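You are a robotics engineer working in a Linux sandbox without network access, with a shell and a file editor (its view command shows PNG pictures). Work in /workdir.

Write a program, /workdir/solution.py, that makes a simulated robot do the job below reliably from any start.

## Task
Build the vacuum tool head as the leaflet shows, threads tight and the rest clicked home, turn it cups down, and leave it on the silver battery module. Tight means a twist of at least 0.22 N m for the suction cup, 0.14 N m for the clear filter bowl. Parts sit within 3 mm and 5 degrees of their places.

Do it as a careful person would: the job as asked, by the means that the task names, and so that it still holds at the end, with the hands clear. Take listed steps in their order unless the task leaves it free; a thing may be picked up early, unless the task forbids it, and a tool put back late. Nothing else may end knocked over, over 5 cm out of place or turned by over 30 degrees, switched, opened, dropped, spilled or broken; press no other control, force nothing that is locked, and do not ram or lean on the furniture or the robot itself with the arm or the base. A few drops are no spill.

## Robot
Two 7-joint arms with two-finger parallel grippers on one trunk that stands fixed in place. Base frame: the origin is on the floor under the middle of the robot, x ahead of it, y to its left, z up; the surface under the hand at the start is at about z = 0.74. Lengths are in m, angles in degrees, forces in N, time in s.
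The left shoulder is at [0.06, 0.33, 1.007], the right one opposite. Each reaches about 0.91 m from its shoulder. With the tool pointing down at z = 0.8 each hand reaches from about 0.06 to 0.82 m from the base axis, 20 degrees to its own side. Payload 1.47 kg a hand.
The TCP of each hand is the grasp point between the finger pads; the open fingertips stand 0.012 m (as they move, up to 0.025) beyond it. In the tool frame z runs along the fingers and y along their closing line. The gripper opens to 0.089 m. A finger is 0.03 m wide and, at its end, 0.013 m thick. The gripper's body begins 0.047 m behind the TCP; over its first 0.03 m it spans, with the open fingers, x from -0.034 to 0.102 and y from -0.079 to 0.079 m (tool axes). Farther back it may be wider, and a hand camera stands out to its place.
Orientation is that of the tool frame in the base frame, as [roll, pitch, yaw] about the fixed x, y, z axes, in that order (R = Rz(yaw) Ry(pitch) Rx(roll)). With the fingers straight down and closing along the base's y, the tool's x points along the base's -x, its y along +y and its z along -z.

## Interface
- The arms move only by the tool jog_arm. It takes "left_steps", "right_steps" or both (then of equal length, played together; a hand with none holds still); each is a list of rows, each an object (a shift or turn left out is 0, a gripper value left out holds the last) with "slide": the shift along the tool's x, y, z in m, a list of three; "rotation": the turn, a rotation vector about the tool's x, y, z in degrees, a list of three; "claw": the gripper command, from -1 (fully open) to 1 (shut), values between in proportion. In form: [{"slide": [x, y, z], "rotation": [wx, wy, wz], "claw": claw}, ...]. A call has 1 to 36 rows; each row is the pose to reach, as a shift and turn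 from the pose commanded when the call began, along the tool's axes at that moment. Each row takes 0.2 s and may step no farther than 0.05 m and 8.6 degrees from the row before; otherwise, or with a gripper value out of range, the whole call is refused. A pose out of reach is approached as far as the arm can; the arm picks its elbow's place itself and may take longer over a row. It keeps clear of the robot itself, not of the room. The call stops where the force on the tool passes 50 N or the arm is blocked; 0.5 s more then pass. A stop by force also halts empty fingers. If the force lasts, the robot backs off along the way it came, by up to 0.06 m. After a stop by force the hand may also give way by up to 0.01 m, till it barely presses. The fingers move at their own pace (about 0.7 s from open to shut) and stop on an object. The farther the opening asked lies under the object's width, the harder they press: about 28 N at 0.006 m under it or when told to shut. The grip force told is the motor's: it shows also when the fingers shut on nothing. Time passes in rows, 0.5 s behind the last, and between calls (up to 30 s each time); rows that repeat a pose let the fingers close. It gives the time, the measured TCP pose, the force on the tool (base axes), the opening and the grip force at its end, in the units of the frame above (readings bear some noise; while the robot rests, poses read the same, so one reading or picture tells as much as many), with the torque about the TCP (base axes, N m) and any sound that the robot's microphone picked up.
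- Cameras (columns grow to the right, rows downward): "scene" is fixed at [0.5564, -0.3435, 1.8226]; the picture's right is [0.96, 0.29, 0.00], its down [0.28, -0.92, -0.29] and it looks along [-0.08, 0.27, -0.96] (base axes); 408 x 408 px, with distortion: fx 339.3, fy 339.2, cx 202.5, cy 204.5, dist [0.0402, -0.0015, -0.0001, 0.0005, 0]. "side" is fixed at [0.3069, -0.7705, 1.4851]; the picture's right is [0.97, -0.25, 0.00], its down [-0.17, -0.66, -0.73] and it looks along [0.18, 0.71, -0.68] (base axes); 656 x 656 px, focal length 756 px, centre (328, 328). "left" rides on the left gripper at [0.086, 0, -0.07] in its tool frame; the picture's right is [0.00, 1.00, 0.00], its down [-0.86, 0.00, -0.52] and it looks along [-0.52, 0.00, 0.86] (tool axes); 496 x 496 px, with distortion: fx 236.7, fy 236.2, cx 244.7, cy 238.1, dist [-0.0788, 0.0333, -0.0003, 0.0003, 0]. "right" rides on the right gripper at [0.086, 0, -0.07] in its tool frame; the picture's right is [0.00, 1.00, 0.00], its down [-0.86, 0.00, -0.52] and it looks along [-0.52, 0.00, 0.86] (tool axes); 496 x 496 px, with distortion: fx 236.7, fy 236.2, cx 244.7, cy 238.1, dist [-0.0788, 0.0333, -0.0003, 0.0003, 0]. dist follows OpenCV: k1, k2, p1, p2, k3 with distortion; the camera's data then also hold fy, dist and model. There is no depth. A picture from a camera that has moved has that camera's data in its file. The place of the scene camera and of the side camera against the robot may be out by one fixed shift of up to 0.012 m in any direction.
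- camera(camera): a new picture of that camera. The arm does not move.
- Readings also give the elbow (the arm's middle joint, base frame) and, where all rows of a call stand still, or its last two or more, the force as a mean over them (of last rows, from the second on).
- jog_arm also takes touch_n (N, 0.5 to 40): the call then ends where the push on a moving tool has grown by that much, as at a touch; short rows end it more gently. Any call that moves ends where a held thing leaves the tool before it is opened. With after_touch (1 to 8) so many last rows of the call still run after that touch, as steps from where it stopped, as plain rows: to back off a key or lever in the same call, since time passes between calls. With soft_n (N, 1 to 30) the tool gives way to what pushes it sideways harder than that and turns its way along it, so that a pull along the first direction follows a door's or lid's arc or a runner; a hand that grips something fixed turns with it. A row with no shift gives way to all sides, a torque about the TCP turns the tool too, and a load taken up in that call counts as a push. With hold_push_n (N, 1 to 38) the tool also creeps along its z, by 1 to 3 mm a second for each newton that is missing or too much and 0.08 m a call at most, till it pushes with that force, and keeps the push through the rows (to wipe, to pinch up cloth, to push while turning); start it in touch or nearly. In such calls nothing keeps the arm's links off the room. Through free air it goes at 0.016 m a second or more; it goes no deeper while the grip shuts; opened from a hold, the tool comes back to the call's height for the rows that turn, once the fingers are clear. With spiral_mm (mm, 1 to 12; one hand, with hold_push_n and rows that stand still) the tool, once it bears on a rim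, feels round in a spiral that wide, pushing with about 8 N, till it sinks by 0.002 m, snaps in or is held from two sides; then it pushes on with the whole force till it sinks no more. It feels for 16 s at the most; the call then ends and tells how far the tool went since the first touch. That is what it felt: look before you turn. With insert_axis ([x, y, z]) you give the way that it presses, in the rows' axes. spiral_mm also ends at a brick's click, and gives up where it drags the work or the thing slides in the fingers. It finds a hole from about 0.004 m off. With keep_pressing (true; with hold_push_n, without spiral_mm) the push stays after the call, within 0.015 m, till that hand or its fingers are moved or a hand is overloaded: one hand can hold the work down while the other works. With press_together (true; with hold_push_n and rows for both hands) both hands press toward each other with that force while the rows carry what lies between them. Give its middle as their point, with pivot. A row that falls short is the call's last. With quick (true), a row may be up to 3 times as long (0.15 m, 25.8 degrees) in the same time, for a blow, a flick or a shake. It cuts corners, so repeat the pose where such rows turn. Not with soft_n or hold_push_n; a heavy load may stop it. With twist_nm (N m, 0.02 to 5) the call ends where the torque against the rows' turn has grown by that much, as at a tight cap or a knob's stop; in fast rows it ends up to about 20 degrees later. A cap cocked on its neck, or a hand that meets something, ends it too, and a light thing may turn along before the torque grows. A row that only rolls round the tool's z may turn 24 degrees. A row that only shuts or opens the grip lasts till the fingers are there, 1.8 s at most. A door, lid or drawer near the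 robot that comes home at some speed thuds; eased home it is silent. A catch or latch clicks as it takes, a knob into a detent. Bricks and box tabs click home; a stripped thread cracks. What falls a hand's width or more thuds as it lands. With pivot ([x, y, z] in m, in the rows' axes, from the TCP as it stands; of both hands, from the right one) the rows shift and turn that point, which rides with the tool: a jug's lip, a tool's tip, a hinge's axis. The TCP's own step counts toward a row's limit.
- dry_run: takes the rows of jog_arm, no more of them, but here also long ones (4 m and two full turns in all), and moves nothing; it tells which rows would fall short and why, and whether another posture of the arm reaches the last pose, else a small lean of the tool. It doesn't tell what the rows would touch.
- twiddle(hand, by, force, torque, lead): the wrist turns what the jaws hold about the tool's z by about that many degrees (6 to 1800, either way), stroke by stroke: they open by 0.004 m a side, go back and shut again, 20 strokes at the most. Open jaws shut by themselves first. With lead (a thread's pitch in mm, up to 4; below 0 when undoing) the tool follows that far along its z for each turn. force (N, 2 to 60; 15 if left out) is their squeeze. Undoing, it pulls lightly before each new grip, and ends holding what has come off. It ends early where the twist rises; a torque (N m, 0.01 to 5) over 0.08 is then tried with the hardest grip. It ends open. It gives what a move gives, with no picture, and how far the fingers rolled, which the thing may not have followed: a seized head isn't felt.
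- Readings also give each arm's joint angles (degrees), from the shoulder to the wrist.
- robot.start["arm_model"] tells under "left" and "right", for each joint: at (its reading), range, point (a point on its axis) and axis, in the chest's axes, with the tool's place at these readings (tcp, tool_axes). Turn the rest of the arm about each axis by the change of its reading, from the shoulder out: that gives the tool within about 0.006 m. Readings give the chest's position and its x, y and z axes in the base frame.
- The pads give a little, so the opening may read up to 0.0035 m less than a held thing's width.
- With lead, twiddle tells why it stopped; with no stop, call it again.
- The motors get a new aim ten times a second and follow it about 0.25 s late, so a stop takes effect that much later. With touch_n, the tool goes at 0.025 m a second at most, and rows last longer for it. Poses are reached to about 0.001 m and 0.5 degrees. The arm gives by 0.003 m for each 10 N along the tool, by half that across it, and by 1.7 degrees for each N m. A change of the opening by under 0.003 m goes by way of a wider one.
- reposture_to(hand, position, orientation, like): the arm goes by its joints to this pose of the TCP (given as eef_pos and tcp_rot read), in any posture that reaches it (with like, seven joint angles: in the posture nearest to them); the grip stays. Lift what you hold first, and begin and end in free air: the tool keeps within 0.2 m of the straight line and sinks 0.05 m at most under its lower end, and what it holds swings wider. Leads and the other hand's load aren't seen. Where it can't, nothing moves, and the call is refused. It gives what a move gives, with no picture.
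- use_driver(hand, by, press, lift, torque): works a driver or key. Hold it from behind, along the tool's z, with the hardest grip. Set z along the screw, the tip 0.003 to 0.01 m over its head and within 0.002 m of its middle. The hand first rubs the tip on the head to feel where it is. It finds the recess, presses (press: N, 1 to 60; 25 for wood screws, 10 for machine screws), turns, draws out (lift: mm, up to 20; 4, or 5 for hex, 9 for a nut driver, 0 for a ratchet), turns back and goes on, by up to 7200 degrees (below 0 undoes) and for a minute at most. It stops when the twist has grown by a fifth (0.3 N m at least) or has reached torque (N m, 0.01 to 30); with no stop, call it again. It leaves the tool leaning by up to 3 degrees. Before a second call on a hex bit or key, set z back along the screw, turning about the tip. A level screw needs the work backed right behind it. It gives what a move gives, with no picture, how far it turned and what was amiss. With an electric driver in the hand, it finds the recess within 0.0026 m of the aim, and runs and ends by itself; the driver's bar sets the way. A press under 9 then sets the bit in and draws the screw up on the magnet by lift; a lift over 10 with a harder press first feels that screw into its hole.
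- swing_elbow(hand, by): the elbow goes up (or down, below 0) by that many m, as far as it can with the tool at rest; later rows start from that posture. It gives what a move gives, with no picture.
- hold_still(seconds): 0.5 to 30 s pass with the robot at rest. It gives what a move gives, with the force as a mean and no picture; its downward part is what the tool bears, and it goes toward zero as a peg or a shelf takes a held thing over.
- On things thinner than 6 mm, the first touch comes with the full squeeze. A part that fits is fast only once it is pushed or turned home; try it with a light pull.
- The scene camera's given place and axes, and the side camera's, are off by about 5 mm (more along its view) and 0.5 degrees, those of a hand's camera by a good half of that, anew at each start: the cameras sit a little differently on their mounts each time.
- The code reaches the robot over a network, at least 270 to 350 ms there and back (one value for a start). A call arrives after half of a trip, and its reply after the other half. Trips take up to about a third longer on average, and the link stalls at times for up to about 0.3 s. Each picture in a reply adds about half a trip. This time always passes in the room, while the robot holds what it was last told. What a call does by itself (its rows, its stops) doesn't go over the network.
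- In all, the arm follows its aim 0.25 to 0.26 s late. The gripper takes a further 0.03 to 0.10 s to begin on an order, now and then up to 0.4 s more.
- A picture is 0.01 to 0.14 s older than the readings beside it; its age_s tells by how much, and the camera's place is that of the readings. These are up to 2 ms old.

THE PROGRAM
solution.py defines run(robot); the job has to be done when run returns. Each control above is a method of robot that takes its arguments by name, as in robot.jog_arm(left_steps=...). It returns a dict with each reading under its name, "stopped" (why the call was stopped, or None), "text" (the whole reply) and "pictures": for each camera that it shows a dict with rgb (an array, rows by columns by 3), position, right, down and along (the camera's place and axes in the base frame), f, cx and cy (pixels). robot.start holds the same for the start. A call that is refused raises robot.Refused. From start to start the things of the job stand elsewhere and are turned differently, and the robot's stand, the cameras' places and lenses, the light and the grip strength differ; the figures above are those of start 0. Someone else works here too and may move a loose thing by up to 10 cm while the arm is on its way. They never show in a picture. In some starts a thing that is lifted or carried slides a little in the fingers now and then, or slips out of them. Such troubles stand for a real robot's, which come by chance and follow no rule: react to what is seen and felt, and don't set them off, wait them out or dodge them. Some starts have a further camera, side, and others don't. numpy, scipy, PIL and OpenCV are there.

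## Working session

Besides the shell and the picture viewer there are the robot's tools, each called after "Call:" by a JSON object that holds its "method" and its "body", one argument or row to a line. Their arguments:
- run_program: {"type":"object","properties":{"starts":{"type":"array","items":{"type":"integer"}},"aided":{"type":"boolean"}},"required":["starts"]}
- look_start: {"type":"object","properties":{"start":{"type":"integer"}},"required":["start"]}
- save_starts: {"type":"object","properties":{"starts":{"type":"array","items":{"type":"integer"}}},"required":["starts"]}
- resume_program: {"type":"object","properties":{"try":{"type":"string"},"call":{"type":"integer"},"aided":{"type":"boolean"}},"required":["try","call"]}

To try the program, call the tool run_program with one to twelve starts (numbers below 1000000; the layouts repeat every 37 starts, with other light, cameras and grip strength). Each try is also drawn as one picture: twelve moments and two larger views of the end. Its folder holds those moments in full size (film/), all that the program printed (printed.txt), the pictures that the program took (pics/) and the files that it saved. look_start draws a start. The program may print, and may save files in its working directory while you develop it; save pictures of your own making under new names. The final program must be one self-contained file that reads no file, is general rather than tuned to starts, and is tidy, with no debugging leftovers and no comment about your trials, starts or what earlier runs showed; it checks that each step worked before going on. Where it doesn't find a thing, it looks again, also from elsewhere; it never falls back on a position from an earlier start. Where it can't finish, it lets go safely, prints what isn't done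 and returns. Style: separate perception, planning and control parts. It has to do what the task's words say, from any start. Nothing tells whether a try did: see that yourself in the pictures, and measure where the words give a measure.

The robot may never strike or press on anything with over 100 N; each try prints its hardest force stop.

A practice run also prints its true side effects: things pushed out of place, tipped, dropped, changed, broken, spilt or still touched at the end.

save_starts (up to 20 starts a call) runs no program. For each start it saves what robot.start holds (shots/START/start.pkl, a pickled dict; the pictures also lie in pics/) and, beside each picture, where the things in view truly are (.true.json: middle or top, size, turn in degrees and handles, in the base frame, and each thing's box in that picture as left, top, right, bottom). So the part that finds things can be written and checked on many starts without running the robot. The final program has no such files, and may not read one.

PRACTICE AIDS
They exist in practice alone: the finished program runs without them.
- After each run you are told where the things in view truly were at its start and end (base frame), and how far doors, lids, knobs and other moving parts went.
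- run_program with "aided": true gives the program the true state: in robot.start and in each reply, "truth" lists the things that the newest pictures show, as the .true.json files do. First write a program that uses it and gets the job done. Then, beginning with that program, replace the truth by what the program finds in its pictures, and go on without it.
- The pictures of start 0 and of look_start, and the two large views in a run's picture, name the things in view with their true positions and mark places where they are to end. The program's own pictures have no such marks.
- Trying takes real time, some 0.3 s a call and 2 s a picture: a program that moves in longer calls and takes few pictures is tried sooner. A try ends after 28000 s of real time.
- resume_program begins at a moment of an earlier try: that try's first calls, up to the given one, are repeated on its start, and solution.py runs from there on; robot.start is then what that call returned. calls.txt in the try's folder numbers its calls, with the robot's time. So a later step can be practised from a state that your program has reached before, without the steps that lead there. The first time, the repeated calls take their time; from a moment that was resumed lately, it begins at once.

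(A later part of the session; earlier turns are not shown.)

```bash
cd /workdir && cat src/f_job.py
```

```text
# ======================================================================================
# The job
# ======================================================================================

class Scene:
    """What is known of the things on the bench."""

    def __init__(self):
        self.seats = leaflet_seats()
        self.frame = self.module = self.leaflet = self.bench = None
        self.parts = []

    def seated(self, seat, frame=None):
        return Part(seat.kind, (frame or self.frame) @ Pose(seat.point(seat.height)))

    def assembly_at(self, frame):
        return [Body(FRAME, frame)] + [self.seated(seat, frame).body for seat in self.seats if seat.height]

    @property
    def fixtures(self):
        return self.assembly_at(self.frame) + [Body(MODULE, self.module)]

    def obstacles(self, but=None):
        loose = [part.body for part in self.parts if part is not but]
        return self.fixtures + loose + ([self.leaflet] if self.leaflet else [])

    def loose(self, kind):
        return [part for part in self.parts if part.kind is kind]

    def missing(self, kind):
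        return sum(seat.kind is kind and not seat.height for seat in self.seats) - len(self.loose(kind))

    def track_frame(self, view, blockers=(), pivot=None):
        """Follows the frame through small moves, or through a turn about a pivot that was screwed on."""
        blockers = [*blockers, *(part.body for part in self.parts), Body(MODULE, self.module)]
        trials = [(self.frame, (6, 4, 2.5, 1.5)), (self.frame, (20, 14, 9, 6, 4, 2.5, 1.5))]
        if pivot is not None:
            trials += [(self.frame @ Pose(pivot, turn("z", -angle)) @ Pose(-pivot), (10, 7, 4, 2.5, 1.5))
                       for angle in range(4, 25, 4)]
        for guess, reaches in trials:
            fit = fit_model([view], self.assembly_at, guess, PLANAR, reaches, blockers)
            note('frame', self.frame.change_to(fit.pose)[[0, 1, 5]] * [1000, 1000, 57.3], '%.2f' % fit.support, fit.count)  # DEV
            if fit.support > 0.55 and fit.count > 100:
                self.frame = fit.pose
                return
        raise Setback("the frame is not where it was")

    def sits_on(self, seat, view):
        """How well a view bears out that the seat's part is in its place."""
        part = self.seated(seat)
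        others = [Body(FRAME, self.frame)] + [self.seated(other).body for other in self.seats
                                              if other.height and other is not seat and other.kind is not FILTER]
        fit = fit_model([view], lambda pose: [Body(seat.kind.solids, pose)], part.pose, SEATED, (4, 2.5, 1.5),
                        others, step=MM)
        note('sits', seat.kind.name, part.pose.change_to(fit.pose)[:3] * 1000, '%.2f' % fit.support, fit.count)  # DEV
        return fit

    def update_parts(self, views, fallen=False):
        """Forgets the parts whose places are bare and looks for those that are missing."""
        finder = PartFinder(views, self.fixtures)
        self.parts = [part for part in self.parts if not finder.is_gone(part)]
        found = distinct([part for kind in KINDS if self.missing(kind) > 0 for part in finder.find(kind, fallen)])
        for part in found:
            if self.missing(part.kind) > 0 and len(distinct(self.parts + [part])) > len(distinct(self.parts)):
                self.parts.append(part)
                note('found', part.kind.name, part.middle * 1000, '%.2f' % part.score, part.pose.R[:, 2])  # DEV


class Job:
    def __init__(self, robot):
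        self.link = Link(robot)
        self.left, self.right = self.hands = Hand(self.link, "left"), Hand(self.link, "right")
        self.scene = Scene()
        self.grip = None

    def other(self, hand):
        return self.right if hand is self.left else self.left

    # ---------------------------------------------------------------- looking

    def wide_views(self, hand):
        places = [(0.47, 0.33), (0.66, 0.26), (0.55, 0.07)] if hand is self.left else [(0.47, -0.33), (0.6, -0.1)]
        self.other(hand).park()
        views = []
        for x, y in places:
            place = np.array([x, y, BENCH_Z + 0.31])
            hand.travel(tool_pose(place, heading(place - hand.shoulder), 25), FULL_OPENING)
            views.append(hand.look())
        return views

    def views_around(self, hand, point):
        views = []
        outward = heading(point - hand.shoulder)
        for swing, tilt in ((-85, 0), (0, 25), (85, 0)):
            pose = tool_pose((*point[:2], TRAVEL_Z), outward + swing, tilt)
            pose = pose.shifted(-turn("z", outward + swing)[:, 0] * 0.025)
            while not in_reach(hand.shoulder, pose, 0.025):
                pose = pose.shifted(-turn("z", outward)[:, 0] * 0.01)
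            hand.travel(pose, FULL_OPENING)
            views.append(hand.look())
        return views

    def survey(self):
        scene, start = self.scene, self.link.robot.start["pictures"]
        views = {hand: [hand.view_of(start[hand.name])] if hand.name in start else [] for hand in self.hands}
        for hand in self.hands:
            hand.reposture(hand.parking)
        for hand in (self.right, self.left):
            views[hand] += self.wide_views(hand)
            scene.frame = scene.frame or search_frame(views[hand], scene.assembly_at)
            close = self.views_around(hand, scene.frame.p)
            fit = calibrate(close + views[hand][-1:], scene.assembly_at, scene.frame)
            note('calibrated', hand.name, hand.mount.pose.p * 1000, fit.pose.p * 1000, fit.pose.yaw, fit.support)  # DEV
            scene.frame = fit.pose
        wide = views[self.left] + views[self.right]
        scene.module = search_module(wide)
        scene.bench = bare_bench(wide)
        scene.leaflet = search_leaflet(wide, scene.bench, scene.fixtures)
        scene.update_parts(wide)

    def look_again(self):
        """Finds the frame and all loose parts anew."""
        scene = self.scene
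        views = self.wide_views(self.right) + self.wide_views(self.left)
        fit = fit_model(views, scene.assembly_at, scene.frame, PLANAR, (4, 3, 2, 1.5))
        scene.frame = fit.pose if fit.support > 0.5 else search_frame(views, scene.assembly_at) or scene.frame
        scene.parts = []
        scene.update_parts(views, fallen=True)

    # ---------------------------------------------------------------- fetching parts

    def ways_to_take(self, parts, hands, tilts):
        """Pairs of a part and an approach to it, the easiest first."""
        ways = []
        for part, hand in product(parts, hands):
            way = best_approach(hand, lambda yaw, tilt: grasp_pose(part.kind, part.pose.p, yaw, tilt),
                                part.kind.width + PICK_PLAY, self.scene.obstacles(but=part), tilts)
            if way:
                way.cost += np.linalg.norm(hand.pose.p - part.pose.p)
                ways.append((part, way))
        return sorted(ways, key=lambda pair: pair[1].cost)

    def take(self, part, way):
        """Looks at the part once more from just above, and picks it up."""
        scene, hand, kind = self.scene, way.hand, part.kind
        note('TAKE', kind.name, hand.name, part.pose.p * 1000, 'yaw %.0f tilt %.0f cost %.2f' % (way.yaw, way.tilt, way.cost))  # DEV
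        self.other(hand).park()
        hand.travel(grasp_pose(kind, part.pose.p, way.yaw, way.tilt).shifted(UP * HOVER), kind.width + PICK_PLAY)
        view = hand.look()
        seen = PartFinder([view], scene.fixtures).pinpoint(part)
        note('seen', (seen.pose.p - part.pose.p)[:2] * 1000, '%.2f' % seen.score)  # DEV
        scene.update_parts([view])
        if seen.score < 0.3 or part not in scene.parts:
            raise Setback(f"the {kind.name} is not where it was")
        grasp = grasp_pose(kind, seen.pose.p, way.yaw, way.tilt)
        if clearance(grasp, kind.width + PICK_PLAY, scene.obstacles(but=part)) < 0.5 * MM:
            raise Setback(f"something is in the way of the {kind.name}")
        above = grasp.shifted(UP * 0.04)
        if hand.follow(line(hand.aim, above, 0.004) + line(above, grasp, 0.005) + [grasp], touch_n=5):
            raise Setback(f"the fingers met something at the {kind.name}")
        hand.grasp(kind.width)
        held = hand.pose.inverse() @ Pose(seen.pose.p, turn("z", way.yaw))
        held.p[1] = 0
        scene.parts.remove(part)
        self.grip = Grip(hand, kind, held)
        hand.rise()

    def refit_grip(self, view):
        """Measures how the part sits in the fingers now."""
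        grip = self.grip
        grip.check()
        fit = fit_in_hand(view, grip.kind, grip.held)
        change = grip.held.change_to(fit.pose)
        note('in hand', change[:3] * 1000, 'tilt %.1f' % np.degrees(change[4]), '%.2f' % fit.support, fit.count)  # DEV
        if fit.support < 0.4:
            raise Setback(f"the {grip.kind.name} sits askew in the fingers")
        if np.linalg.norm(change[:3]) > 1.5 * MM:
            grip.held = Pose(fit.pose.p, grip.held.R)

    def set_down(self, takers, near):
        """Stands the held part on a free spot where one of the takers can get it from straight above."""
        scene, grip = self.scene, self.grip
        hand, kind, opening = grip.hand, grip.kind, grip.kind.width + RELEASE_PLAY
        for spot in free_spots(scene.bench, scene.obstacles(), near):
            if any(in_reach(taker.shoulder, grasp_pose(kind, spot, 0), 0.03) for taker in takers):
                way = best_approach(hand, lambda yaw, _: grip.tool_at(spot, yaw), opening, scene.obstacles())
                if way and way.cost < 0.5:
                    break
        else:
            raise Trouble(f"there is no room to put the {kind.name} down")
        note('SET DOWN', spot * 1000, way.yaw)  # DEV
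        hand.travel(grip.tool_at(spot + UP * HOVER, way.yaw))
        grip.check()
        hand.feel_to(grip.tool_at(spot - UP * 0.006, way.yaw), force=3)
        grip.check()
        scene.parts.append(Part(kind, Pose((*grip.pose.p[:2], BENCH_Z))))
        self.release()

    def release(self):
        hand, kind, self.grip = self.grip.hand, self.grip.kind, None
        hand.set_opening(kind.width + RELEASE_PLAY)
        hand.rise()

    def fetch(self, seat):
        """Gets a part for the seat into a hand that reaches the seat, held from straight above."""
        scene, kind = self.scene, seat.kind
        over_seat = grasp_pose(kind, scene.frame(seat.point(seat.mouth)), 0)
        takers = [hand for hand in self.hands if in_reach(hand.shoulder, over_seat, 0.015)]
        takers = takers or [max(self.hands, key=lambda hand: spare_reach(hand.shoulder, over_seat))]
        standing = [part for part in scene.loose(kind) if part.upright]
        direct = self.ways_to_take(standing, takers, (0,))
        if not direct:
            relayed = self.ways_to_take(standing, self.hands, (0, 15, 25, 35, 45))
            if not relayed:
                raise Setback(f"no {kind.name} can be reached")
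            part, way = relayed[0]
            self.take(part, way)
            self.set_down(takers, (part.pose.p + scene.frame.p) / 2)
            direct = self.ways_to_take(scene.parts[-1:], takers, (0,))
            if not direct:
                raise Setback(f"the {kind.name} cannot be reached from above")
        self.take(*direct[0])

    # ---------------------------------------------------------------- fitting parts

    def tool_over(self, seat, height, yaw):
        return self.grip.tool_at(self.scene.frame(seat.point(height)), yaw)

    def lower_into(self, seat, yaw):
        """Lines the held part up with its seat and feels its way down till it rests there."""
        grip, hand, rest = self.grip, self.grip.hand, seat.home + seat.thread

        def is_down(tolerance):
            grip.check()
            return grip.height < rest + tolerance or "snap" in self.link.sounds

        for _ in range(3):
            hand.travel(self.tool_over(seat, max(seat.mouth + 18, 62), yaw))
            view = hand.look()
            self.refit_grip(view)
            self.scene.track_frame(view, [grip.body])
            self.scene.frame = self.scene.frame.shifted(self.offset())  # DEV
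            hand.settle(self.tool_over(seat, seat.mouth + 4, yaw))
            self.link.sounds, before = "", np.inf
            while not is_down(1.5) and grip.height < before - 1:
                before = grip.height
                hand.feel_to(self.tool_over(seat, rest - 4, yaw), force=3, step=0.002)
            note('rests at %.1f of %.1f' % (grip.height, rest), self.link.sounds)  # DEV
            tolerance = min(4, 0.6 * (seat.mouth - rest))
            if not is_down(tolerance):
                p0 = hand.pose.p  # DEV
                hand.play([Pose()] * 3, hold_push_n=6, spiral_mm=3)
                note('spiral to %.1f' % grip.height, (hand.pose.p - p0) * 1000, hand.read('wrist_force'), self.link.sounds)  # DEV
            if is_down(tolerance):
                return
        raise Setback(f"the {seat.kind.name} does not go in")

    def offset(self): return np.zeros(3)  # DEV
    def is_fast(self, hand):
        """Tries what the hand holds with a light pull."""
        start = hand.aim
        pushed = hand.push()
        hand.move(start.shifted(UP * (1.6 + pushed / 2) * MM))
        pull = -hand.push()
        hand.move(start.shifted(UP * pushed / 2 * MM))
        note('pull %.1f after push %.1f' % (pull, pushed))  # DEV
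        return pull > 1.0

    def click_home(self):
        hand = self.grip.hand
        for _ in range(3):
            if "snap" in self.link.sounds:
                return
            hand.feel_to(hand.aim.shifted(-UP * 0.006), force=7, step=0.001)
            note('pressed to %.1f' % self.grip.height, self.link.sounds)  # DEV
        if "snap" not in self.link.sounds and not self.is_fast(hand):
            raise Setback(f"the {self.grip.kind.name} does not click home")

    def start_thread(self, seat):
        """Turns the held part onto its thread under a light push, till a pull shows that it has caught."""
        hand, kind = self.grip.hand, seat.kind
        poses = turning_poses(hand, lambda yaw: self.tool_over(seat, seat.home + seat.thread, yaw))
        arc = longest_arc([clearance(pose, kind.width + RELEASE_PLAY, self.scene.obstacles()) > 0.003 for pose in poses])
        self.lower_into(seat, heading(poses[0].p - hand.shoulder) + arc[0])
        strokes = max(1, (arc[0] - arc[1]) // 120)
        stroke = min(150, (arc[0] - arc[1]) / strokes)
        for count in range(1, strokes + 1):
            hand.roll(stroke, 12, kind.pitch, hold_push_n=3)
            note('arc', arc, 'stroke', stroke, 'height %.1f' % self.grip.height)  # DEV
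            if self.is_fast(hand):
                return seat.home + seat.thread - kind.pitch / MM * count * stroke / 360
        raise Setback(f"the thread of the {kind.name} has not caught")

    def place(self, seat):
        """Puts the held part on its seat: resting, clicked home, or with its thread started."""
        scene, hand, kind = self.scene, self.grip.hand, seat.kind
        if kind.torque:
            seat.height = self.start_thread(seat)
        else:
            way = best_approach(hand, lambda yaw, _: self.tool_over(seat, seat.home, yaw), kind.width + RELEASE_PLAY,
                                scene.obstacles())
            if way is None:
                raise Setback(f"there is no way to the seat of the {kind.name}")
            self.lower_into(seat, way.yaw)
            if kind.clicks:
                self.click_home()
            seat.height = seat.home
        self.release()
        view = hand.look()
        scene.track_frame(view, pivot=seat.point(0))
        scene.sits_on(seat, view)

    def fit_part(self, seat):
        if not seat.height:
            self.fetch(seat)
            self.place(seat)

    # ---------------------------------------------------------------- tightening

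    def close_on(self, hand, part, yaw, tilt, play):
        """Brings the open fingers around something on the frame, looking at the frame on the way."""
        scene = self.scene
        on_frame = scene.frame.inverse() @ part.pose
        grasp = grasp_pose(part.kind, part.pose.p, yaw, tilt)
        hand.travel(grasp.shifted(UP * max(HOVER, BENCH_Z + 0.135 - grasp.p[2])), part.kind.width + play)
        scene.track_frame(hand.look(), [self.other(hand).body])
        grasp = grasp_pose(part.kind, scene.frame(on_frame.p), yaw, tilt)
        above = grasp.shifted(UP * max(0.035, BENCH_Z + 0.13 - grasp.p[2]))
        if hand.follow(line(hand.aim, above, 0.004) + line(above, grasp, 0.005) + [grasp], touch_n=5):
            raise Setback(f"the fingers met something at the {part.kind.name}")

    def screw_down(self, hand, seat, arc, **pressing):
        """Runs the part down stroke by stroke, then turns it slowly till the wrist feels its torque."""
        kind, start, first_height = seat.kind, hand.aim, seat.height
        lead, snug = kind.pitch / MM / 360, False
        for _ in range(30):
            hand.grasp(kind.width)
            stroke, to_go = arc[0] - arc[1], (seat.height - seat.home) / lead
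            if snug:
                stopped = hand.roll(min(stroke, 45), 1.5, kind.pitch, twist_nm=kind.torque * TORQUE_MARGIN, **pressing)
            else:
                stopped = hand.roll(stroke, 22 if to_go > stroke + 450 else 5, kind.pitch, twist_nm=0.1, **pressing)
            turned = arc[0] - hand.swing_of(hand.pose)
            note('stroke %.0f to go %.0f snug %s stopped %s' % (turned, to_go, snug, bool(stopped)), hand.read('wrist_force'), hand.read('wrist_torque'), 'z %.1f' % (hand.pose.p[2] * 1000), self.link.sounds.strip())  # DEV
            seat.height = max(seat.home, seat.height - turned * lead)
            hand.set_opening(kind.width + RELEASE_PLAY)
            if stopped and "torque" not in stopped:
                raise Setback(f"the hand was stopped while it turned the {kind.name}")
            if stopped and snug:
                if to_go > 270:
                    raise Setback(f"the {kind.name} jams on its thread")
                seat.height, seat.tight = seat.home, True
                return
            snug = bool(stopped)
            hand.wind_back(start.shifted(UP * (seat.height - first_height) * MM), turned)
        raise Setback(f"the {kind.name} does not get tight")

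    def tighten_alone(self, seat):
        """Tightens a part near the frame's middle; the hand's own push keeps the frame from turning."""
        scene, kind = self.scene, seat.kind
        part = scene.seated(seat)
        hand, arc = plan_turning(part, self.hands, scene.obstacles())
        note('TIGHTEN', kind.name, hand.name, arc)  # DEV
        self.other(hand).park()
        self.close_on(hand, part, heading(part.pose.p - hand.shoulder) + arc[0], 0, RELEASE_PLAY)
        self.screw_down(hand, seat, arc, hold_push_n=9)
        hand.rise()
        scene.track_frame(hand.look(), pivot=seat.point(0))

    def tighten_held(self, seat):
        """Tightens a part while the other hand holds the frame by a cup at its far end."""
        scene, kind = self.scene, seat.kind
        part = scene.seated(seat)
        anchors = [scene.seated(other) for other in scene.seats if other.kind is CUP and other.at[0] != seat.at[0]]
        plan = plan_tightening(part, anchors, self.hands, scene.obstacles())
        turner, holder = plan.turner, plan.hold.hand
        note('TIGHTEN', kind.name, seat.at, turner.name, plan.arc, plan.anchor.pose.p * 1000, plan.hold.yaw, plan.hold.tilt, plan.merit)  # DEV
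        turner.park()
        self.close_on(holder, plan.anchor, plan.hold.yaw, plan.hold.tilt, PICK_PLAY)
        holder.grasp(plan.anchor.kind.width)
        self.close_on(turner, scene.seated(seat), heading(part.pose.p - turner.shoulder) + plan.arc[0], 0, RELEASE_PLAY)
        self.screw_down(turner, seat, plan.arc)
        turner.rise()
        holder.set_opening(plan.anchor.kind.width + PICK_PLAY)
        holder.rise()
        scene.track_frame(holder.look(), [turner.body], pivot=seat.point(0))

    def tighten(self, seat):
        if not seat.tight:
            (self.tighten_held if seat.kind is CUP else self.tighten_alone)(seat)

    # ---------------------------------------------------------------- turning the head over

    def lift_head(self):
        """Takes the head by its bowl, closing along the frame so that its weight cannot swing it."""
        scene, hand = self.scene, self.left
        self.right.park()
        bowl = next(scene.seated(seat) for seat in scene.seats if seat.kind is BOWL)
        self.close_on(hand, bowl, wrap(2 * scene.frame.yaw + 180) / 2, 0, 0.008)
        hand.grasp(BOWL.width)
        self.grip = Grip(hand, BOWL, hand.pose.inverse() @ scene.frame)
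        hand.carry(hand.aim.shifted(UP * 0.12))
        self.grip.check()

    def hand_over(self):
        """Turns the head on its side in front of the robot, where the right hand takes it by its flange."""
        giver, taker, grip = self.left, self.right, self.grip
        upright = tool_pose(HANDOVER, 0)
        sideways = Pose(HANDOVER, turn("x", -90) @ upright.R)
        for pose in (upright, sideways):
            giver.carry(pose.shifted(-pose.R @ grip.held.p * [1, 1, pose is sideways]))
            grip.check()
        facing = Pose(grip.pose.p, turn("x", 90) @ upright.R)
        taker.carry(facing @ Pose((0, 0, -0.13)), opening=0.066)
        view = taker.look()
        note('head', grip.pose.p * 1000, grip.pose.R.round(3).tolist())  # DEV
        taker.carry(facing @ Pose((0, 0, -0.06)))
        view = taker.look()
        touched = taker.feel_to(facing @ Pose((0, 0, 0.006)), force=3, step=0.002)
        note('touched', touched, (grip.pose.inverse() @ taker.pose).p * 1000)  # DEV
        taker.move(taker.aim @ Pose((0, 0, -0.005)))
        taker.set_opening(0)
        view = taker.look()
        note('flange', taker.opening, taker.read('wrist_force'), giver.read('wrist_force'))  # DEV
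        self.grip = Grip(taker, FLANGE, taker.pose.inverse() @ grip.pose)
        giver.set_opening(BOWL.width + 0.008)
        giver.carry(giver.aim @ Pose((0, 0, -0.1)))
        view = giver.look()
        giver.carry(tool_pose(giver.aim.p + (0, 0.12, 0), 0))
        giver.park()

    def set_on_module(self):
        """Turns the head cups down and lowers it onto the middle of the module till that bears it."""
        scene, grip = self.scene, self.grip
        hand = grip.hand
        hand.carry(tool_pose(HANDOVER, 0))
        view = hand.look()
        yaw = grip.pose.yaw + wrap(2 * (scene.module.yaw - grip.pose.yaw)) / 2
        resting = Pose(scene.module(UP * (MODULE_HEIGHT + HEAD_HEIGHT)), turn("z", yaw) @ turn("x", 180)) @ grip.held.inverse()
        hand.carry(resting.shifted(UP * 0.05))
        view = hand.look()
        weight = -hand.push()
        hand.feel_to(resting.shifted(-UP * 0.035), force=weight, step=0.002)
        note('weight', weight, 'then', hand.push(), (hand.pose.p - resting.p) * 1000)  # DEV
        self.release()
        hand.move(hand.aim.shifted(UP * 0.1))
        view = hand.look()
        hand.park()

    # ---------------------------------------------------------------- the sequence

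    def recover(self):
        """Gets the hands empty and clear, and looks at everything anew."""
        for hand in self.hands:
            if self.grip and self.grip.hand is hand and hand.holds(self.grip.kind.width):
                continue
            if hand.read("grip_force") > 5:
                hand.set_opening(min(hand.opening + RELEASE_PLAY, FULL_OPENING))
            hand.rise()
        if self.grip and self.grip.hand.holds(self.grip.kind.width):
            self.other(self.grip.hand).park()
            self.set_down([self.grip.hand], self.scene.frame.p)
        self.grip = None
        self.look_again()

    def attempt(self, step, *arguments):
        """Does a step; after a setback, looks again and repeats it."""
        for tries_left in reversed(range(4)):
            try:
                return step(*arguments)
            except Setback as setback:
                if not tries_left:
                    raise Trouble(str(setback)) from setback
                print(f"Trying again, as {setback}.")
                note('SETBACK', setback); tr(self.link.robot, '')  # DEV
            self.recover()

    def build(self):
        seats = self.scene.seats
        for kind in dict.fromkeys(seat.kind for seat in seats):
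            for step in (self.fit_part, self.tighten) if kind.torque else (self.fit_part,):
                for seat in seats:
                    if seat.kind is kind:
                        self.attempt(step, seat)

    def do(self):
        self.survey()
        self.build()
        self.lift_head()
        self.hand_over()
        self.set_on_module()


def run(robot):
    Job(robot).do()
```

```bash
cd /workdir && cat build.sh devtail.py e8.py e9.py ds.py t_pics.py t_lab.py dev_util.py replay.py
```

```text
#!/bin/bash
# build.sh [experiment file]: src -> core.py (no DEV lines); solution.py = src + experiment + dev harness
cd /workdir; cat src/[a-g]_*.py > _dev.py; grep -v '# DEV$' _dev.py > core.py; cat _dev.py $1 devtail.py > solution.py; python3 -m py_compile solution.py


# ---- development harness
import pickle as _pickle, time as _time, traceback as _tb, sys as _sys
np.set_printoptions(precision=2, suppress=True, linewidth=200)
class _Proxy:
    def __init__(s, robot):
        s._r = robot; s.start = robot.start; s.log = [('start', {}, robot.start)]; s.Refused = robot.Refused; s.out = open('trace.txt', 'w'); s.n = 0
    def __getattr__(s, name):
        def f(**kw):
            who = [fr.name for fr in _tb.extract_stack()[:-1] if fr.name not in ('call', 'play', 'follow', 'experiment', 'f', 'run', '<module>', '_run_code', '_run_module_as_main', '_main')]
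            r = getattr(s._r, name)(**kw)
            if name != 'dry_run': s.n += 1
            s.log.append((name, kw, r))
            h = kw.get('hand') or kw.get('camera') or ('left' if 'left_steps' in kw else 'right')
            txt = '%d %s %s %s %s' % (s.n, h[0], name, '>'.join(who[-3:]), {k: v for k, v in kw.items() if k not in ('hand', 'camera', 'left_steps', 'right_steps', 'position', 'orientation', 'like')} or '')
            if h + '_eef_pos' in r:
                ex = [l[:230] for l in r['text'].split('\n') if not l.startswith(('clock', 'left_', 'right_', 'chest', 'left j', 'right j', 'stops so', 'stopped in'))]
                txt += ' t=%.0f p%s r%s F%s T%s o%.1f g%.0f %s' % (r['clock'], np.array(r[h + '_eef_pos']) * 1000, r[h + '_tcp_rot'], np.round(r.get(h + '_mean force', r[h + '_wrist_force']), 1), r[h + '_wrist_torque'], r[h + '_opening'] * 1000, r[h + '_grip_force'], ' | '.join(ex) + ' ' + str(r['stopped'] or '')[:70])
            s.out.write(txt + '\n'); s.out.flush()
            return r
        return f
    def note(s, *a):
        t = '   # ' + ' '.join(str(x) for x in a); s.out.write(t + '\n'); s.out.flush()
    def dump(s):
        _pickle.dump(s.log, open('log.pkl', 'wb'))
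_main = globals().get('experiment') or run
def run(robot):
    global note
    p = _Proxy(robot); note = p.note
    try: _main(p)
    finally:
        p.dump(); print('cpu %.0f' % _time.process_time())
def tr(robot,*names,near=None):
    r=robot.log[-1][2]; out=[]
    for t in r.get('truth',[]):
        if any(n in t['name'] for n in names) and (near is None or apart(t.get('centre',t.get('top')),near)<0.13): out.append('%s %s y%s t%s %s'%(t['name'].split()[-1],t.get('centre'),t['yaw'],t.get('tilt'),t.get('foot_top_z')))
    note(*out)


def experiment(robot):
    j=Job(robot); j.survey(); j.build(); tr(robot,'')
    j.lift_head(); j.hand_over(); j.set_on_module()


def drops(robot,j,seed):
    rng=np.random.default_rng(seed); sc=j.scene; done=0; onframe=0
    kinds=[CUP,BOWL,SILENCER,FILTER,SENSOR,EJECTOR,SPACER,CUP]
    order=rng.permutation(len(kinds))
    for i in order:
        kind=kinds[i]
        ways=j.ways_to_take([p for p in sc.loose(kind) if p.upright],j.hands,(0,15,25))
        if not ways: continue
        try:
            j.take(*ways[0]); hand=j.grip.hand
            if onframe<2 and rng.random()<0.4:
                onframe+=1; seat=[s for s in sc.seats if s.kind is kind][0]
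                spot=sc.frame(seat.point(seat.mouth+rng.uniform(15,60)))+np.r_[rng.normal(0,0.008,2),0]
            else:
                spots=free_spots(sc.bench,sc.obstacles(),ways[0][0].pose.p); spots=[s for s in spots[:60] if in_reach(hand.shoulder,grasp_pose(kind,s,0))]
                spot=spots[rng.integers(len(spots))]+UP*rng.uniform(0.07,0.135)
            yaw=heading(spot-hand.shoulder)+rng.uniform(-90,90)
            tool=j.grip.tool_at(spot,yaw); hand.travel(tool)
            hand.move(tool@Pose((0,0,0),turn('y',rng.uniform(-14,14))@turn('x',rng.uniform(-6,6))))
            j.grip=None; hand.set_opening(0.07); robot.hold_still(seconds=2); hand.move(tool_pose(hand.aim.p+UP*0.01,yaw)); hand.rise()
            v=hand.look(); note('DROP',kind.name,spot*1000); tr(robot,kind.name,near=spot); sc.update_parts([v])
        except Setback as e:
            note('SETBACK',e); j.grip=None
            for h in j.hands: h.rise()
    note('WIDE'); j.wide_views(j.right); j.wide_views(j.left)
    r=robot.camera(camera='scene'); T=r['truth']; note('ALL',[(t['name'],t.get('centre'),t['yaw'],t.get('tilt')) for t in T if t.get('tilt')])
    note('AROUND'); j.views_around(j.left,sc.frame.p)
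    for t in T:
        if t.get('tilt',0)>10 and t['centre'][2]>0.7:
            p=np.array(t['centre']); hand=min(j.hands,key=lambda h:apart(h.shoulder,p)-0.1*(h is j.left)); j.other(hand).park()
            for tilt in (0,25,45):
                pose=tool_pose((*p[:2],0.87),heading(p-hand.shoulder),tilt)
                if in_reach(hand.shoulder,pose): break
            try: hand.travel(pose,0.05); hand.look(); note('CLOSE',t['name'],t['centre'],t['yaw'],t['tilt'])
            except Setback as e: note('SETBACK',e)
def experiment(robot):
    fr=[t for t in robot.start['truth'] if 'frame' in t['name']][0]['centre']; key=round(fr[1]*1000)
    j=Job(robot); j.survey()
    if key in (-4,-109,140):
        rng=np.random.default_rng(1)
        def off():
            a=rng.uniform(0,6.3); return np.array([np.cos(a),np.sin(a),0])*(0.0015 if key!=-4 else 0)
        j.offset=off
        for seat in j.scene.seats:
            j.attempt(j.fit_part,seat)
            if seat.kind is BOWL: j.attempt(j.tighten,seat)
    else:
        h=j.right; back=h.aim.inverse()
        for goal in (tool_pose((0.335,-0.179,0.86),29,40),tool_pose((0.5,-0.1,0.86),29,40),tool_pose((0.95,-0.1,0.86),29,0)):
            r=robot.dry_run(right_steps=[row(back@overhead(goal)),row(back@goal)]); note('DRY',{k:v for k,v in r.items() if k!='truth'})
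        drops(robot,j,abs(key))
"""looks(run) -> list of dict(start,n,hand,who,view,truth,kind,notes)"""
import pickle,glob,re,os,numpy as np
import core
from core import *
from replay import Replay
np.set_printoptions(precision=2, suppress=True, linewidth=200)
def mounts(d):
    f=d+'/mounts.pkl'
    if not os.path.exists(f):
        j=Job(Replay(d)); j.survey()
        pickle.dump({h.name:(h.mount.pose.p,h.mount.pose.R) for h in j.hands},open(f,'wb'))
    return {k:Mount(Pose(*v)) for k,v in pickle.load(open(f,'rb')).items()}
def looks(run,starts=None,want=''):
    for d in sorted(glob.glob('runs/%03d_start*'%run)):
        st=int(d.split('start')[-1])
        if starts and st not in starts: continue
        M=mounts(d); L=[x for x in pickle.load(open(d+'/log.pkl','rb')) if x[0]!='dry_run']
        lines=[l for l in open(d+'/trace.txt').read().split('\n') if ' dry_run ' not in l]; kind=None; bal={'left':BENCH_RGB,'right':BENCH_RGB}; last=L[0][2]
        for i,l in enumerate(lines):
            if '# TAKE' in l: kind=[k for k in KINDS if k.name in l][0]
            m=re.match(r'(\d+) (\w) (\w+) (\S+)',l)
            if not m: continue
            n=int(m[1]); r=L[n][2]
            if m[3]!='camera': last=r; continue
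            h=L[n][1]['camera']
            if h not in M: continue
            pic=r['pictures'][h]; b=bench_colour(pic['rgb']); bal[h]=bal[h] if b is None else b
            if want not in m[4]: continue
            notes=[]
            for l2 in lines[i+1:]:
                if '#' not in l2: break
                notes.append(l2.strip())
            yield dict(start=st,n=n,hand=h,who=m[4],view=View(pic,M[h],bal[h],last[h+'_opening']),truth=r.get('truth',[]),kind=kind,notes=notes,last=last,pic=pic)
import pickle,sys
from dev_util import *
# usage: RUN START n1 n2 ... [full]  (call numbers) ; crops around the fingers
L=[x for x in pickle.load(open('runs/%03d_start%s/log.pkl'%(int(sys.argv[1]),sys.argv[2]),'rb')) if x[0]!='dry_run']
full='full' in sys.argv
ims=[]
for n in [a for a in sys.argv[3:] if a.isdigit()]:
    im=list(L[int(n)][2]['pictures'].values())[0]['rgb']
    im=im.copy() if full else cv2.resize(im[150:350,145:345],None,fx=2,fy=2,interpolation=cv2.INTER_CUBIC)
    im=gam(im,0.8); cv2.putText(im,n,(5,20),0,.7,(255,255,0),2); ims.append(im)
save('v/a.png',grid(ims,min(3 if full else 4,len(ims))))
from ds import *
from dev_util import save,grid,gam
import sys
PAL=np.array([[255,0,255],[0,120,120],[0,0,0],[128,128,128],[255,255,255],[255,0,0],[255,140,0],[255,255,0],[0,0,255],[0,255,0]],np.uint8)
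if __name__=='__main__':
  ims=[]
  for a in sys.argv[2:]:
    st,n=map(int,a.split(':'))
    for k in looks(int(sys.argv[1]),[st]):
        if k['n']==n:
            c=lambda im: cv2.resize(im[170:310,175:315],None,fx=2.5,fy=2.5,interpolation=cv2.INTER_NEAREST)
            ims+=[c(k['pic']['rgb']),c(PAL[k['view'].labels])]; print(a,k['view'].image[235,245],k['view'].image[225,245],k['view'].image[250,245])
  save('v/a.png',grid(ims,4))
import pickle, json, numpy as np, cv2
def load(n): return pickle.load(open(f'/workdir/shots/{n}/start.pkl','rb'))
def truth(n,c='scene'): return json.load(open(f'/workdir/shots/{n}/pics/000_{c}.true.json'))['things']
def save(path,rgb): cv2.imwrite(path,cv2.cvtColor(rgb,cv2.COLOR_RGB2BGR))
def grid(ims,cols):
    h=max(i.shape[0] for i in ims); w=max(i.shape[1] for i in ims)
    rows=(len(ims)+cols-1)//cols
    G=np.zeros((rows*h,cols*w,3),np.uint8)
    for k,i in enumerate(ims):
        r,c=divmod(k,cols); G[r*h:r*h+i.shape[0],c*w:c*w+i.shape[1]]=i
    return G
def Kd(p):
    K=np.array([[p['f'],0,p['cx']],[0,p.get('fy',p['f']),p['cy']],[0,0,1.]]); return K,np.array(p.get('dist',[0]*5),float)
def Rc(p): return np.array([p['right'],p['down'],p['along']],float)
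def ray(p,uv):
    K,d=Kd(p); n=cv2.undistortPoints(np.array(uv,float).reshape(-1,1,2),K,d).reshape(-1,2)
    r=np.c_[n,np.ones(len(n))]@Rc(p); return r/np.linalg.norm(r,axis=1,keepdims=True)
def onz(p,uv,z):
    r=ray(p,uv); o=np.array(p['position']); return o+r*((z-o[2])/r[:,2])[:,None]
def proj(p,X):
    K,d=Kd(p); Xc=(np.array(X,float).reshape(-1,3)-p['position'])@Rc(p).T
    return cv2.projectPoints(Xc,np.zeros(3),np.zeros(3),K,d)[0].reshape(-1,2)
def tri(obs):
    A=np.zeros((3,3));b=np.zeros(3)
    for p,uv in obs:
        r=ray(p,uv)[0]; M=np.eye(3)-np.outer(r,r); A+=M; b+=M@np.array(p['position'])
    return np.linalg.solve(A,b)
def pk(f):
    r=pickle.load(open(f,'rb')); return list(r['pictures'].values())[0]
def crop_at(p,X,half=0.03,n=240):
    """virtual upright pinhole view centred on X"""
    o=np.array(p['position']); a=np.array(X)-o; d=np.linalg.norm(a); a/=d
    r=np.cross(a,[0,0,1.]); r/=np.linalg.norm(r); dn=np.cross(a,r)
    g=(np.arange(n)-n/2+.5)*2*half/n
    P=np.array(X)+g[None,:,None]*r+g[:,None,None]*dn
    uv=proj(p,P.reshape(-1,3)).reshape(n,n,2).astype(np.float32)
    return cv2.remap(p['rgb'],uv[...,0],uv[...,1],cv2.INTER_CUBIC)
def gam(im,g=0.7): return (255*(im/255.)**g).astype(np.uint8)
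import pickle, numpy as np, glob
np.set_printoptions(precision=1, suppress=True, linewidth=200)
class Replay:
    class Refused(Exception): pass
    def __init__(s, folder):
        s.log=pickle.load(open(folder+'/log.pkl','rb')); s.start=s.log[0][2]; s.i=0
    def __getattr__(s,name):
        def f(**kw):
            s.i+=1
            assert s.log[s.i][0]==name,(s.i,name,s.log[s.i][0])
            return s.log[s.i][2]
        return f
def run_dir(n): return glob.glob('/workdir/runs/%03d_*'%n)[0]
```

```bash
cd /workdir && for s in 13 17; do echo == $s; grep '#' runs/021_start$s/trace.txt | grep -E 'TAKE|rests|spiral|SETBACK|sits|pull' | cut -c1-150; done
```

```text
== 13
   # TAKE white filter left [446.41 218.07 740.01] yaw -16 tilt 0 cost 0.30
   # rests at 33.7 of 34.0   
   # sits white filter [-0.42 -0.28 -0.63] 0.93 162
   # TAKE clear filter bowl left [610.51 386.53 740.  ] yaw 6 tilt 0 cost 0.50
   # rests at 32.7 of 31.6  
   # pull 4.2 after push 2.5
   # sits clear filter bowl [ 0.36 -0.48  0.65] 0.74 280
   # TAKE yellow ejector left [467.91 146.9  740.  ] yaw -24 tilt 0 cost 0.26
   # rests at 37.7 of 27.0   
   # spiral to 27.1 [  0.8   0.2 -10.6] [0.9, 0.6, -0.2]    snap
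   # sits yellow ejector [ 0.01 -0.19  0.71] 0.82 161
   # TAKE black silencer left [516.83 113.5  740.  ] yaw -65 tilt 0 cost 0.35
   # rests at 60.3 of 53.0   
   # spiral to 53.5 [-0.3  0.4 -6.8] [0.1, -1.0, 0.7]    snap
   # sits black silencer [ 0.02 -0.16  0.59] 0.96 128
   # TAKE orange tipped sensor left [306.91 147.38 740.  ] yaw -36 tilt 0 cost 0.22
   # rests at 36.8 of 27.0   
   # spiral to 27.1 [-1.2  1.8 -9.7] [-0.1, -0.6, 0.7]    snap
   # sits orange tipped sensor [ 0.09 -0.02  0.32] 0.93 123
   # TAKE orange tipped sensor left [575.35 -40.43 740.  ] yaw -36 tilt 0 cost 0.23
   # rests at 36.4 of 27.0   
   # spiral to 27.4 [-1.7  0.9 -9. ] [-0.2, -0.5, 0.6]    snap
   # sits orange tipped sensor [-0.03 -0.16  0.3 ] 0.96 121
   # TAKE red spacer left [564.97  83.33 740.01] yaw -6 tilt 0 cost 0.34
   # rests at 28.1 of 27.0   
   # sits red spacer [ 0.11 -0.33  0.51] 0.95 193
   # TAKE red spacer left [646.85 195.4  740.01] yaw -13 tilt 0 cost 0.40
   # rests at 28.4 of 27.0   
   # sits red spacer [-0.06 -0.32  0.9 ] 0.93 192
   # TAKE red spacer left [348.58 281.95 740.01] yaw 31 tilt 0 cost 0.51
   # rests at 28.2 of 27.0   
   # sits red spacer [ 0.28 -0.22  1.6 ] 0.95 192
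   # TAKE red spacer left [363.46 329.55 740.01] yaw -0 tilt 0 cost 0.31
   # rests at 28.4 of 27.0   
   # sits red spacer [ 0.02 -0.39  0.85] 0.99 193
   # TAKE suction cup left [389.44 186.55 740.  ] yaw -24 tilt 0 cost 0.21
   # rests at 72.4 of 72.0  
   # pull 3.5 after push 2.8
   # sits suction cup [-0.2  -0.07 -0.16] 0.91 223
   # TAKE suction cup left [513.89  61.06 740.  ] yaw -31 tilt 0 cost 0.24
   # rests at 71.8 of 72.0  
   # pull 3.6 after push 2.9
   # sits suction cup [-0.14 -0.07 -0.04] 0.93 223
   # TAKE suction cup left [666.6   39.49 740.  ] yaw -46 tilt 0 cost 0.42
   # rests at 72.0 of 72.0   
   # pull 4.4 after push 3.8
   # sits suction cup [-0.    0.14  0.05] 0.94 224
   # TAKE suction cup left [526.13 282.36 740.  ] yaw -6 tilt 0 cost 0.30
   # rests at 72.0 of 72.0  
   # pull 3.6 after push 3.0
   # sits suction cup [-0.13  0.08 -0.18] 0.93 225
== 17
   # TAKE white filter left [478.55 178.83 740.01] yaw -20 tilt 0 cost 0.35
   # rests at 35.1 of 34.0  
   # sits white filter [-0.16  0.1   0.91] 0.88 163
   # TAKE clear filter bowl left [563.57 164.19 740.  ] yaw -58 tilt 0 cost 0.40
   # rests at 31.8 of 31.6  
   # pull 1.4 after push 3.0
   # sits clear filter bowl [ 0.42 -0.29  0.77] 0.76 280
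   # TAKE yellow ejector left [698.69 129.57 740.  ] yaw -27 tilt 0 cost 0.35
   # rests at 37.4 of 27.0   
   # spiral to 27.1 [ -0.5   1.2 -10.3] [0.0, -0.6, 1.4]    snap
   # sits yellow ejector [-0.11 -0.05  0.61] 0.80 162
   # TAKE black silencer left [443.48  38.11 740.  ] yaw -17 tilt 0 cost 0.32
   # rests at 62.1 of 53.0   
   # spiral to 54.7 [-0.4 -0.2 -7.4] [-0.9, 0.2, 0.7]    snap
   # sits black silencer [ 0.13 -0.07  0.55] 0.97 129
   # TAKE orange tipped sensor left [550.56  34.77 740.  ] yaw -31 tilt 0 cost 0.25
   # rests at 38.4 of 27.0   
   # spiral to 28.6 [ 1.8 -0.2 -9.8] [-0.1, -1.6, -0.3]    snap
   # sits orange tipped sensor [0.05 0.01 0.52] 0.91 123
   # TAKE orange tipped sensor left [631.53 131.22 740.  ] yaw -19 tilt 0 cost 0.33
   # rests at 27.2 of 27.0  snap
   # sits orange tipped sensor [0.19 0.09 0.57] 0.90 124
   # TAKE red spacer left [640.33 -17.92 740.01] yaw -31 tilt 0 cost 0.22
   # rests at 76.2 of 27.0   
   # spiral to 28.6 [  0.7   1.1 -47.6] [-0.5, 0.6, 0.1]    
   # sits red spacer [ 0.49  0.16 -0.19] 0.99 152
   # TAKE red spacer left [557.   115.17 740.01] yaw -23 tilt 0 cost 0.22
   # rests at 28.4 of 27.0    
   # sits red spacer [0.38 0.06 0.89] 0.98 192
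   # TAKE red spacer left [679.48 181.78 740.01] yaw -13 tilt 0 cost 0.29
   # rests at 28.4 of 27.0   
   # sits red spacer [-0.46 -0.36 -0.39] 0.97 153
   # TAKE red spacer left [707.53  -0.   740.01] yaw -27 tilt 15 cost 0.72
   # TAKE red spacer right [659.91 -40.17 740.  ] yaw 26 tilt 0 cost 0.63
   # rests at 76.4 of 27.0   
   # spiral to 29.0 [ -0.3  -3.3 -47.4] [2.3, 1.1, 3.7]    
   # sits red spacer [-0.15 -0.17  0.04] 0.98 161
   # TAKE suction cup right [ 677.78 -138.02  740.  ] yaw 17 tilt 0 cost 0.23
   # rests at 72.1 of 72.0  
   # pull 3.3 after push 3.1
   # sits suction cup [-0.21 -0.28 -0.79] 0.88 224
   # TAKE suction cup left [747.  220.7 740. ] yaw -9 tilt 0 cost 0.58
   # rests at 74.6 of 72.0   
   # spiral to 71.6 [ 2.  3. -3.] [-2.6, -1.9, 7.0]    
   # pull 3.0 after push 2.3
   # sits suction cup [-0.01  0.24 -0.12] 0.91 223
   # TAKE suction cup left [751.77 -86.97 740.  ] yaw -31 tilt 25 cost 0.86
   # TAKE suction cup right [ 659.64 -120.96  740.  ] yaw 19 tilt 0 cost 0.58
   # rests at 74.5 of 72.0   
   # spiral to 71.2 [ 0.8 -4.1 -3.3] [1.7, 2.1, 0.9]    
   # pull 3.2 after push 3.5
   # sits suction cup [-0.31 -0.23 -0.96] 0.92 227
   # TAKE suction cup left [834.49  83.2  740.  ] yaw -18 tilt 35 cost 1.59
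   # TAKE suction cup right [680.02 -59.58 740.  ] yaw 24 tilt 0 cost 0.63
   # rests at 72.7 of 72.0   
   # pull 2.5 after push 2.3
   # sits suction cup [-0.38 -0.18 -0.89] 0.92 226
```

```bash
cd /workdir && for s in 1 3 4 7 8 12; do echo == $s; grep '#' runs/021_start$s/trace.txt | grep -E 'DROP|CLOSE|SETBACK' | cut -c1-130; done; grep DRY runs/021_start1/trace.txt | cut -c1-700
```

```text
== 1
   # DROP black silencer [680.   120.   851.88]
   # DROP red spacer [447.58  63.37 864.13]
   # DROP suction cup [640.    60.   850.64]
   # DROP orange tipped sensor [660.   200.   869.87]
   # DROP yellow ejector [740.   300.   845.71]
   # DROP clear filter bowl [580.   120.   850.67]
   # SETBACK the left hand did not get there: it fell short
   # DROP white filter [540.   220.   818.17]
   # CLOSE red spacer [0.413, 0.053, 0.75] 173.0 90
   # CLOSE white filter [0.524, 0.329, 0.749] -178.0 90
   # CLOSE suction cup [0.742, -0.033, 0.757] -149.0 83
   # CLOSE clear filter bowl [0.632, -0.028, 0.756] 52.0 90
   # CLOSE yellow ejector [0.846, 0.264, 0.749] 39.0 90
   # CLOSE black silencer [0.532, -0.007, 0.749] 0.0 90
   # CLOSE orange tipped sensor [0.692, 0.246, 0.748] -95.0 90
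== 3
   # DROP yellow ejector [620.  -60.  836.6]
   # DROP suction cup [680.    40.   831.43]
   # DROP clear filter bowl [525.04  25.39 831.14]
   # DROP orange tipped sensor [680.   120.   857.11]
   # SETBACK the fingers met something at the black silencer
   # DROP red spacer [560.   340.   843.54]
   # DROP white filter [580.   320.   812.57]
   # DROP suction cup [600.   340.   865.42]
   # CLOSE red spacer [0.686, 0.333, 0.75] 115.0 90
   # CLOSE suction cup [0.466, 0.459, 0.757] -135.0 73
   # CLOSE suction cup [0.609, 0.003, 0.758] 149.0 180
   # CLOSE yellow ejector [0.584, -0.029, 0.759] 57.0 39
   # CLOSE orange tipped sensor [0.59, 0.153, 0.748] 30.0 90
== 4
   # DROP suction cup [363.11 114.9  864.83]
   # DROP black silencer [400.72   7.38 829.53]
   # DROP yellow ejector [560.     0.   841.56]
   # DROP red spacer [700.   140.   874.86]
   # DROP clear filter bowl [420.   440.   832.22]
   # DROP orange tipped sensor [420.   400.   839.31]
   # DROP suction cup [500.   140.   829.76]
   # DROP white filter [500.   420.   848.22]
   # CLOSE red spacer [0.77, 0.297, 0.75] 147.0 90
   # CLOSE suction cup [0.527, 0.205, 0.758] 24.0 180
   # CLOSE suction cup [0.391, 0.1, 0.784] 20.0 83
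   # CLOSE clear filter bowl [0.423, 0.311, 0.759] -76.0 180
   # CLOSE yellow ejector [0.57, 0.093, 0.749] 169.0 90
   # CLOSE black silencer [0.374, -0.012, 0.776] -26.0 90
   # CLOSE orange tipped sensor [0.403, 0.391, 0.748] -62.0 90
== 7
   # DROP orange tipped sensor [560.   300.   844.32]
   # DROP black silencer [438.25   6.55 838.39]
   # DROP white filter [680.   -20.   829.82]
   # DROP yellow ejector [560.   320.   855.86]
   # DROP suction cup [396.86 115.89 873.83]
   # DROP red spacer [520.   300.   867.14]
   # DROP suction cup [400.   460.   828.35]
   # DROP clear filter bowl [620.   300.   874.27]
   # CLOSE red spacer [0.385, 0.338, 0.75] 71.0 90
   # CLOSE white filter [0.71, -0.131, 0.749] 138.0 90
   # CLOSE suction cup [0.392, 0.475, 0.757] 100.0 83
   # CLOSE suction cup [0.301, 0.098, 0.757] -51.0 83
   # CLOSE yellow ejector [0.533, 0.186, 0.757] 31.0 58
   # CLOSE black silencer [0.47, -0.015, 0.779] 16.0 180
   # CLOSE orange tipped sensor [0.545, 0.159, 0.748] -175.0 90
== 8
   # DROP suction cup [500.83  82.59 863.6 ]
   # DROP red spacer [680.   500.   815.29]
   # DROP clear filter bowl [720.   260.   819.16]
   # DROP orange tipped sensor [560.    80.   846.52]
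   # DROP white filter [449.47 133.88 811.51]
   # SETBACK the yellow ejector is not where it was
   # DROP suction cup [580.   440.   830.78]
   # DROP black silencer [580.   340.   823.25]
   # CLOSE red spacer [0.604, 0.123, 0.75] -77.0 90
   # CLOSE red spacer [0.687, 0.501, 0.75] 90.0 90
   # CLOSE white filter [0.436, 0.142, 0.779] 48.0 108
   # CLOSE suction cup [0.596, 0.247, 0.758] -31.0 180
   # CLOSE suction cup [0.561, 0.417, 0.757] 132.0 83
   # CLOSE clear filter bowl [0.644, 0.271, 0.759] -95.0 180
   # CLOSE black silencer [0.743, 0.287, 0.749] 115.0 90
   # CLOSE orange tipped sensor [0.549, 0.063, 0.748] -35.0 90
== 12
   # DROP suction cup [620.   360.   861.25]
   # DROP black silencer [440.   200.   854.05]
   # DROP suction cup [600.   400.   869.21]
   # SETBACK the fingers met something at the clear filter bowl
   # SETBACK the right hand did not get there: stopped in row 4 (right hand): the held thing left the tool; the commanded pose is 
   # DROP white filter [680.   320.   865.61]
   # DROP red spacer [427.23 118.66 857.89]
   # DROP orange tipped sensor [640.    20.   841.89]
   # CLOSE red spacer [0.389, 0.099, 0.75] -149.0 90
   # CLOSE white filter [0.564, 0.3, 0.749] -85.0 90
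   # CLOSE suction cup [0.496, 0.334, 0.757] -19.0 83
   # CLOSE suction cup [0.723, 0.229, 0.757] -66.0 83
   # CLOSE suction cup [0.73, 0.19, 0.757] 63.0 73
   # CLOSE yellow ejector [0.447, -0.006, 0.776] -98.0 90
   # CLOSE orange tipped sensor [0.641, 0.024, 0.748] -34.0 90
   # DRY {'stopped': None, 'text': "right hand would fall short: row 1, 2 (row 1: the arm would meet the robot's body; short by 0.012 m and 3.0 degrees; another posture of the arm reaches the last pose)", 'right hand would fall short': "row 1, 2 (row 1: the arm would meet the robot's body; short by 0.012 m and 3.0 degrees; another posture of the arm reaches the last pose)", 'pictures': {}}
   # DRY {'stopped': None, 'text': 'every row is in reach', 'every row is in reach': '', 'pictures': {}}
   # DRY {'stopped': None, 'text': 'right hand would fall short: row 1, 2 (row 1: the arm is stretched; short by 0.242 m and 19.0 degrees; no clear posture reaches the last pose from here)', 'right hand would fall short': 'row 1, 2 (row 1: the arm is stretched; short by 0.242 m and 19.0 degrees; no clear posture reaches the last pose from here)', 'pictures': {}}
```

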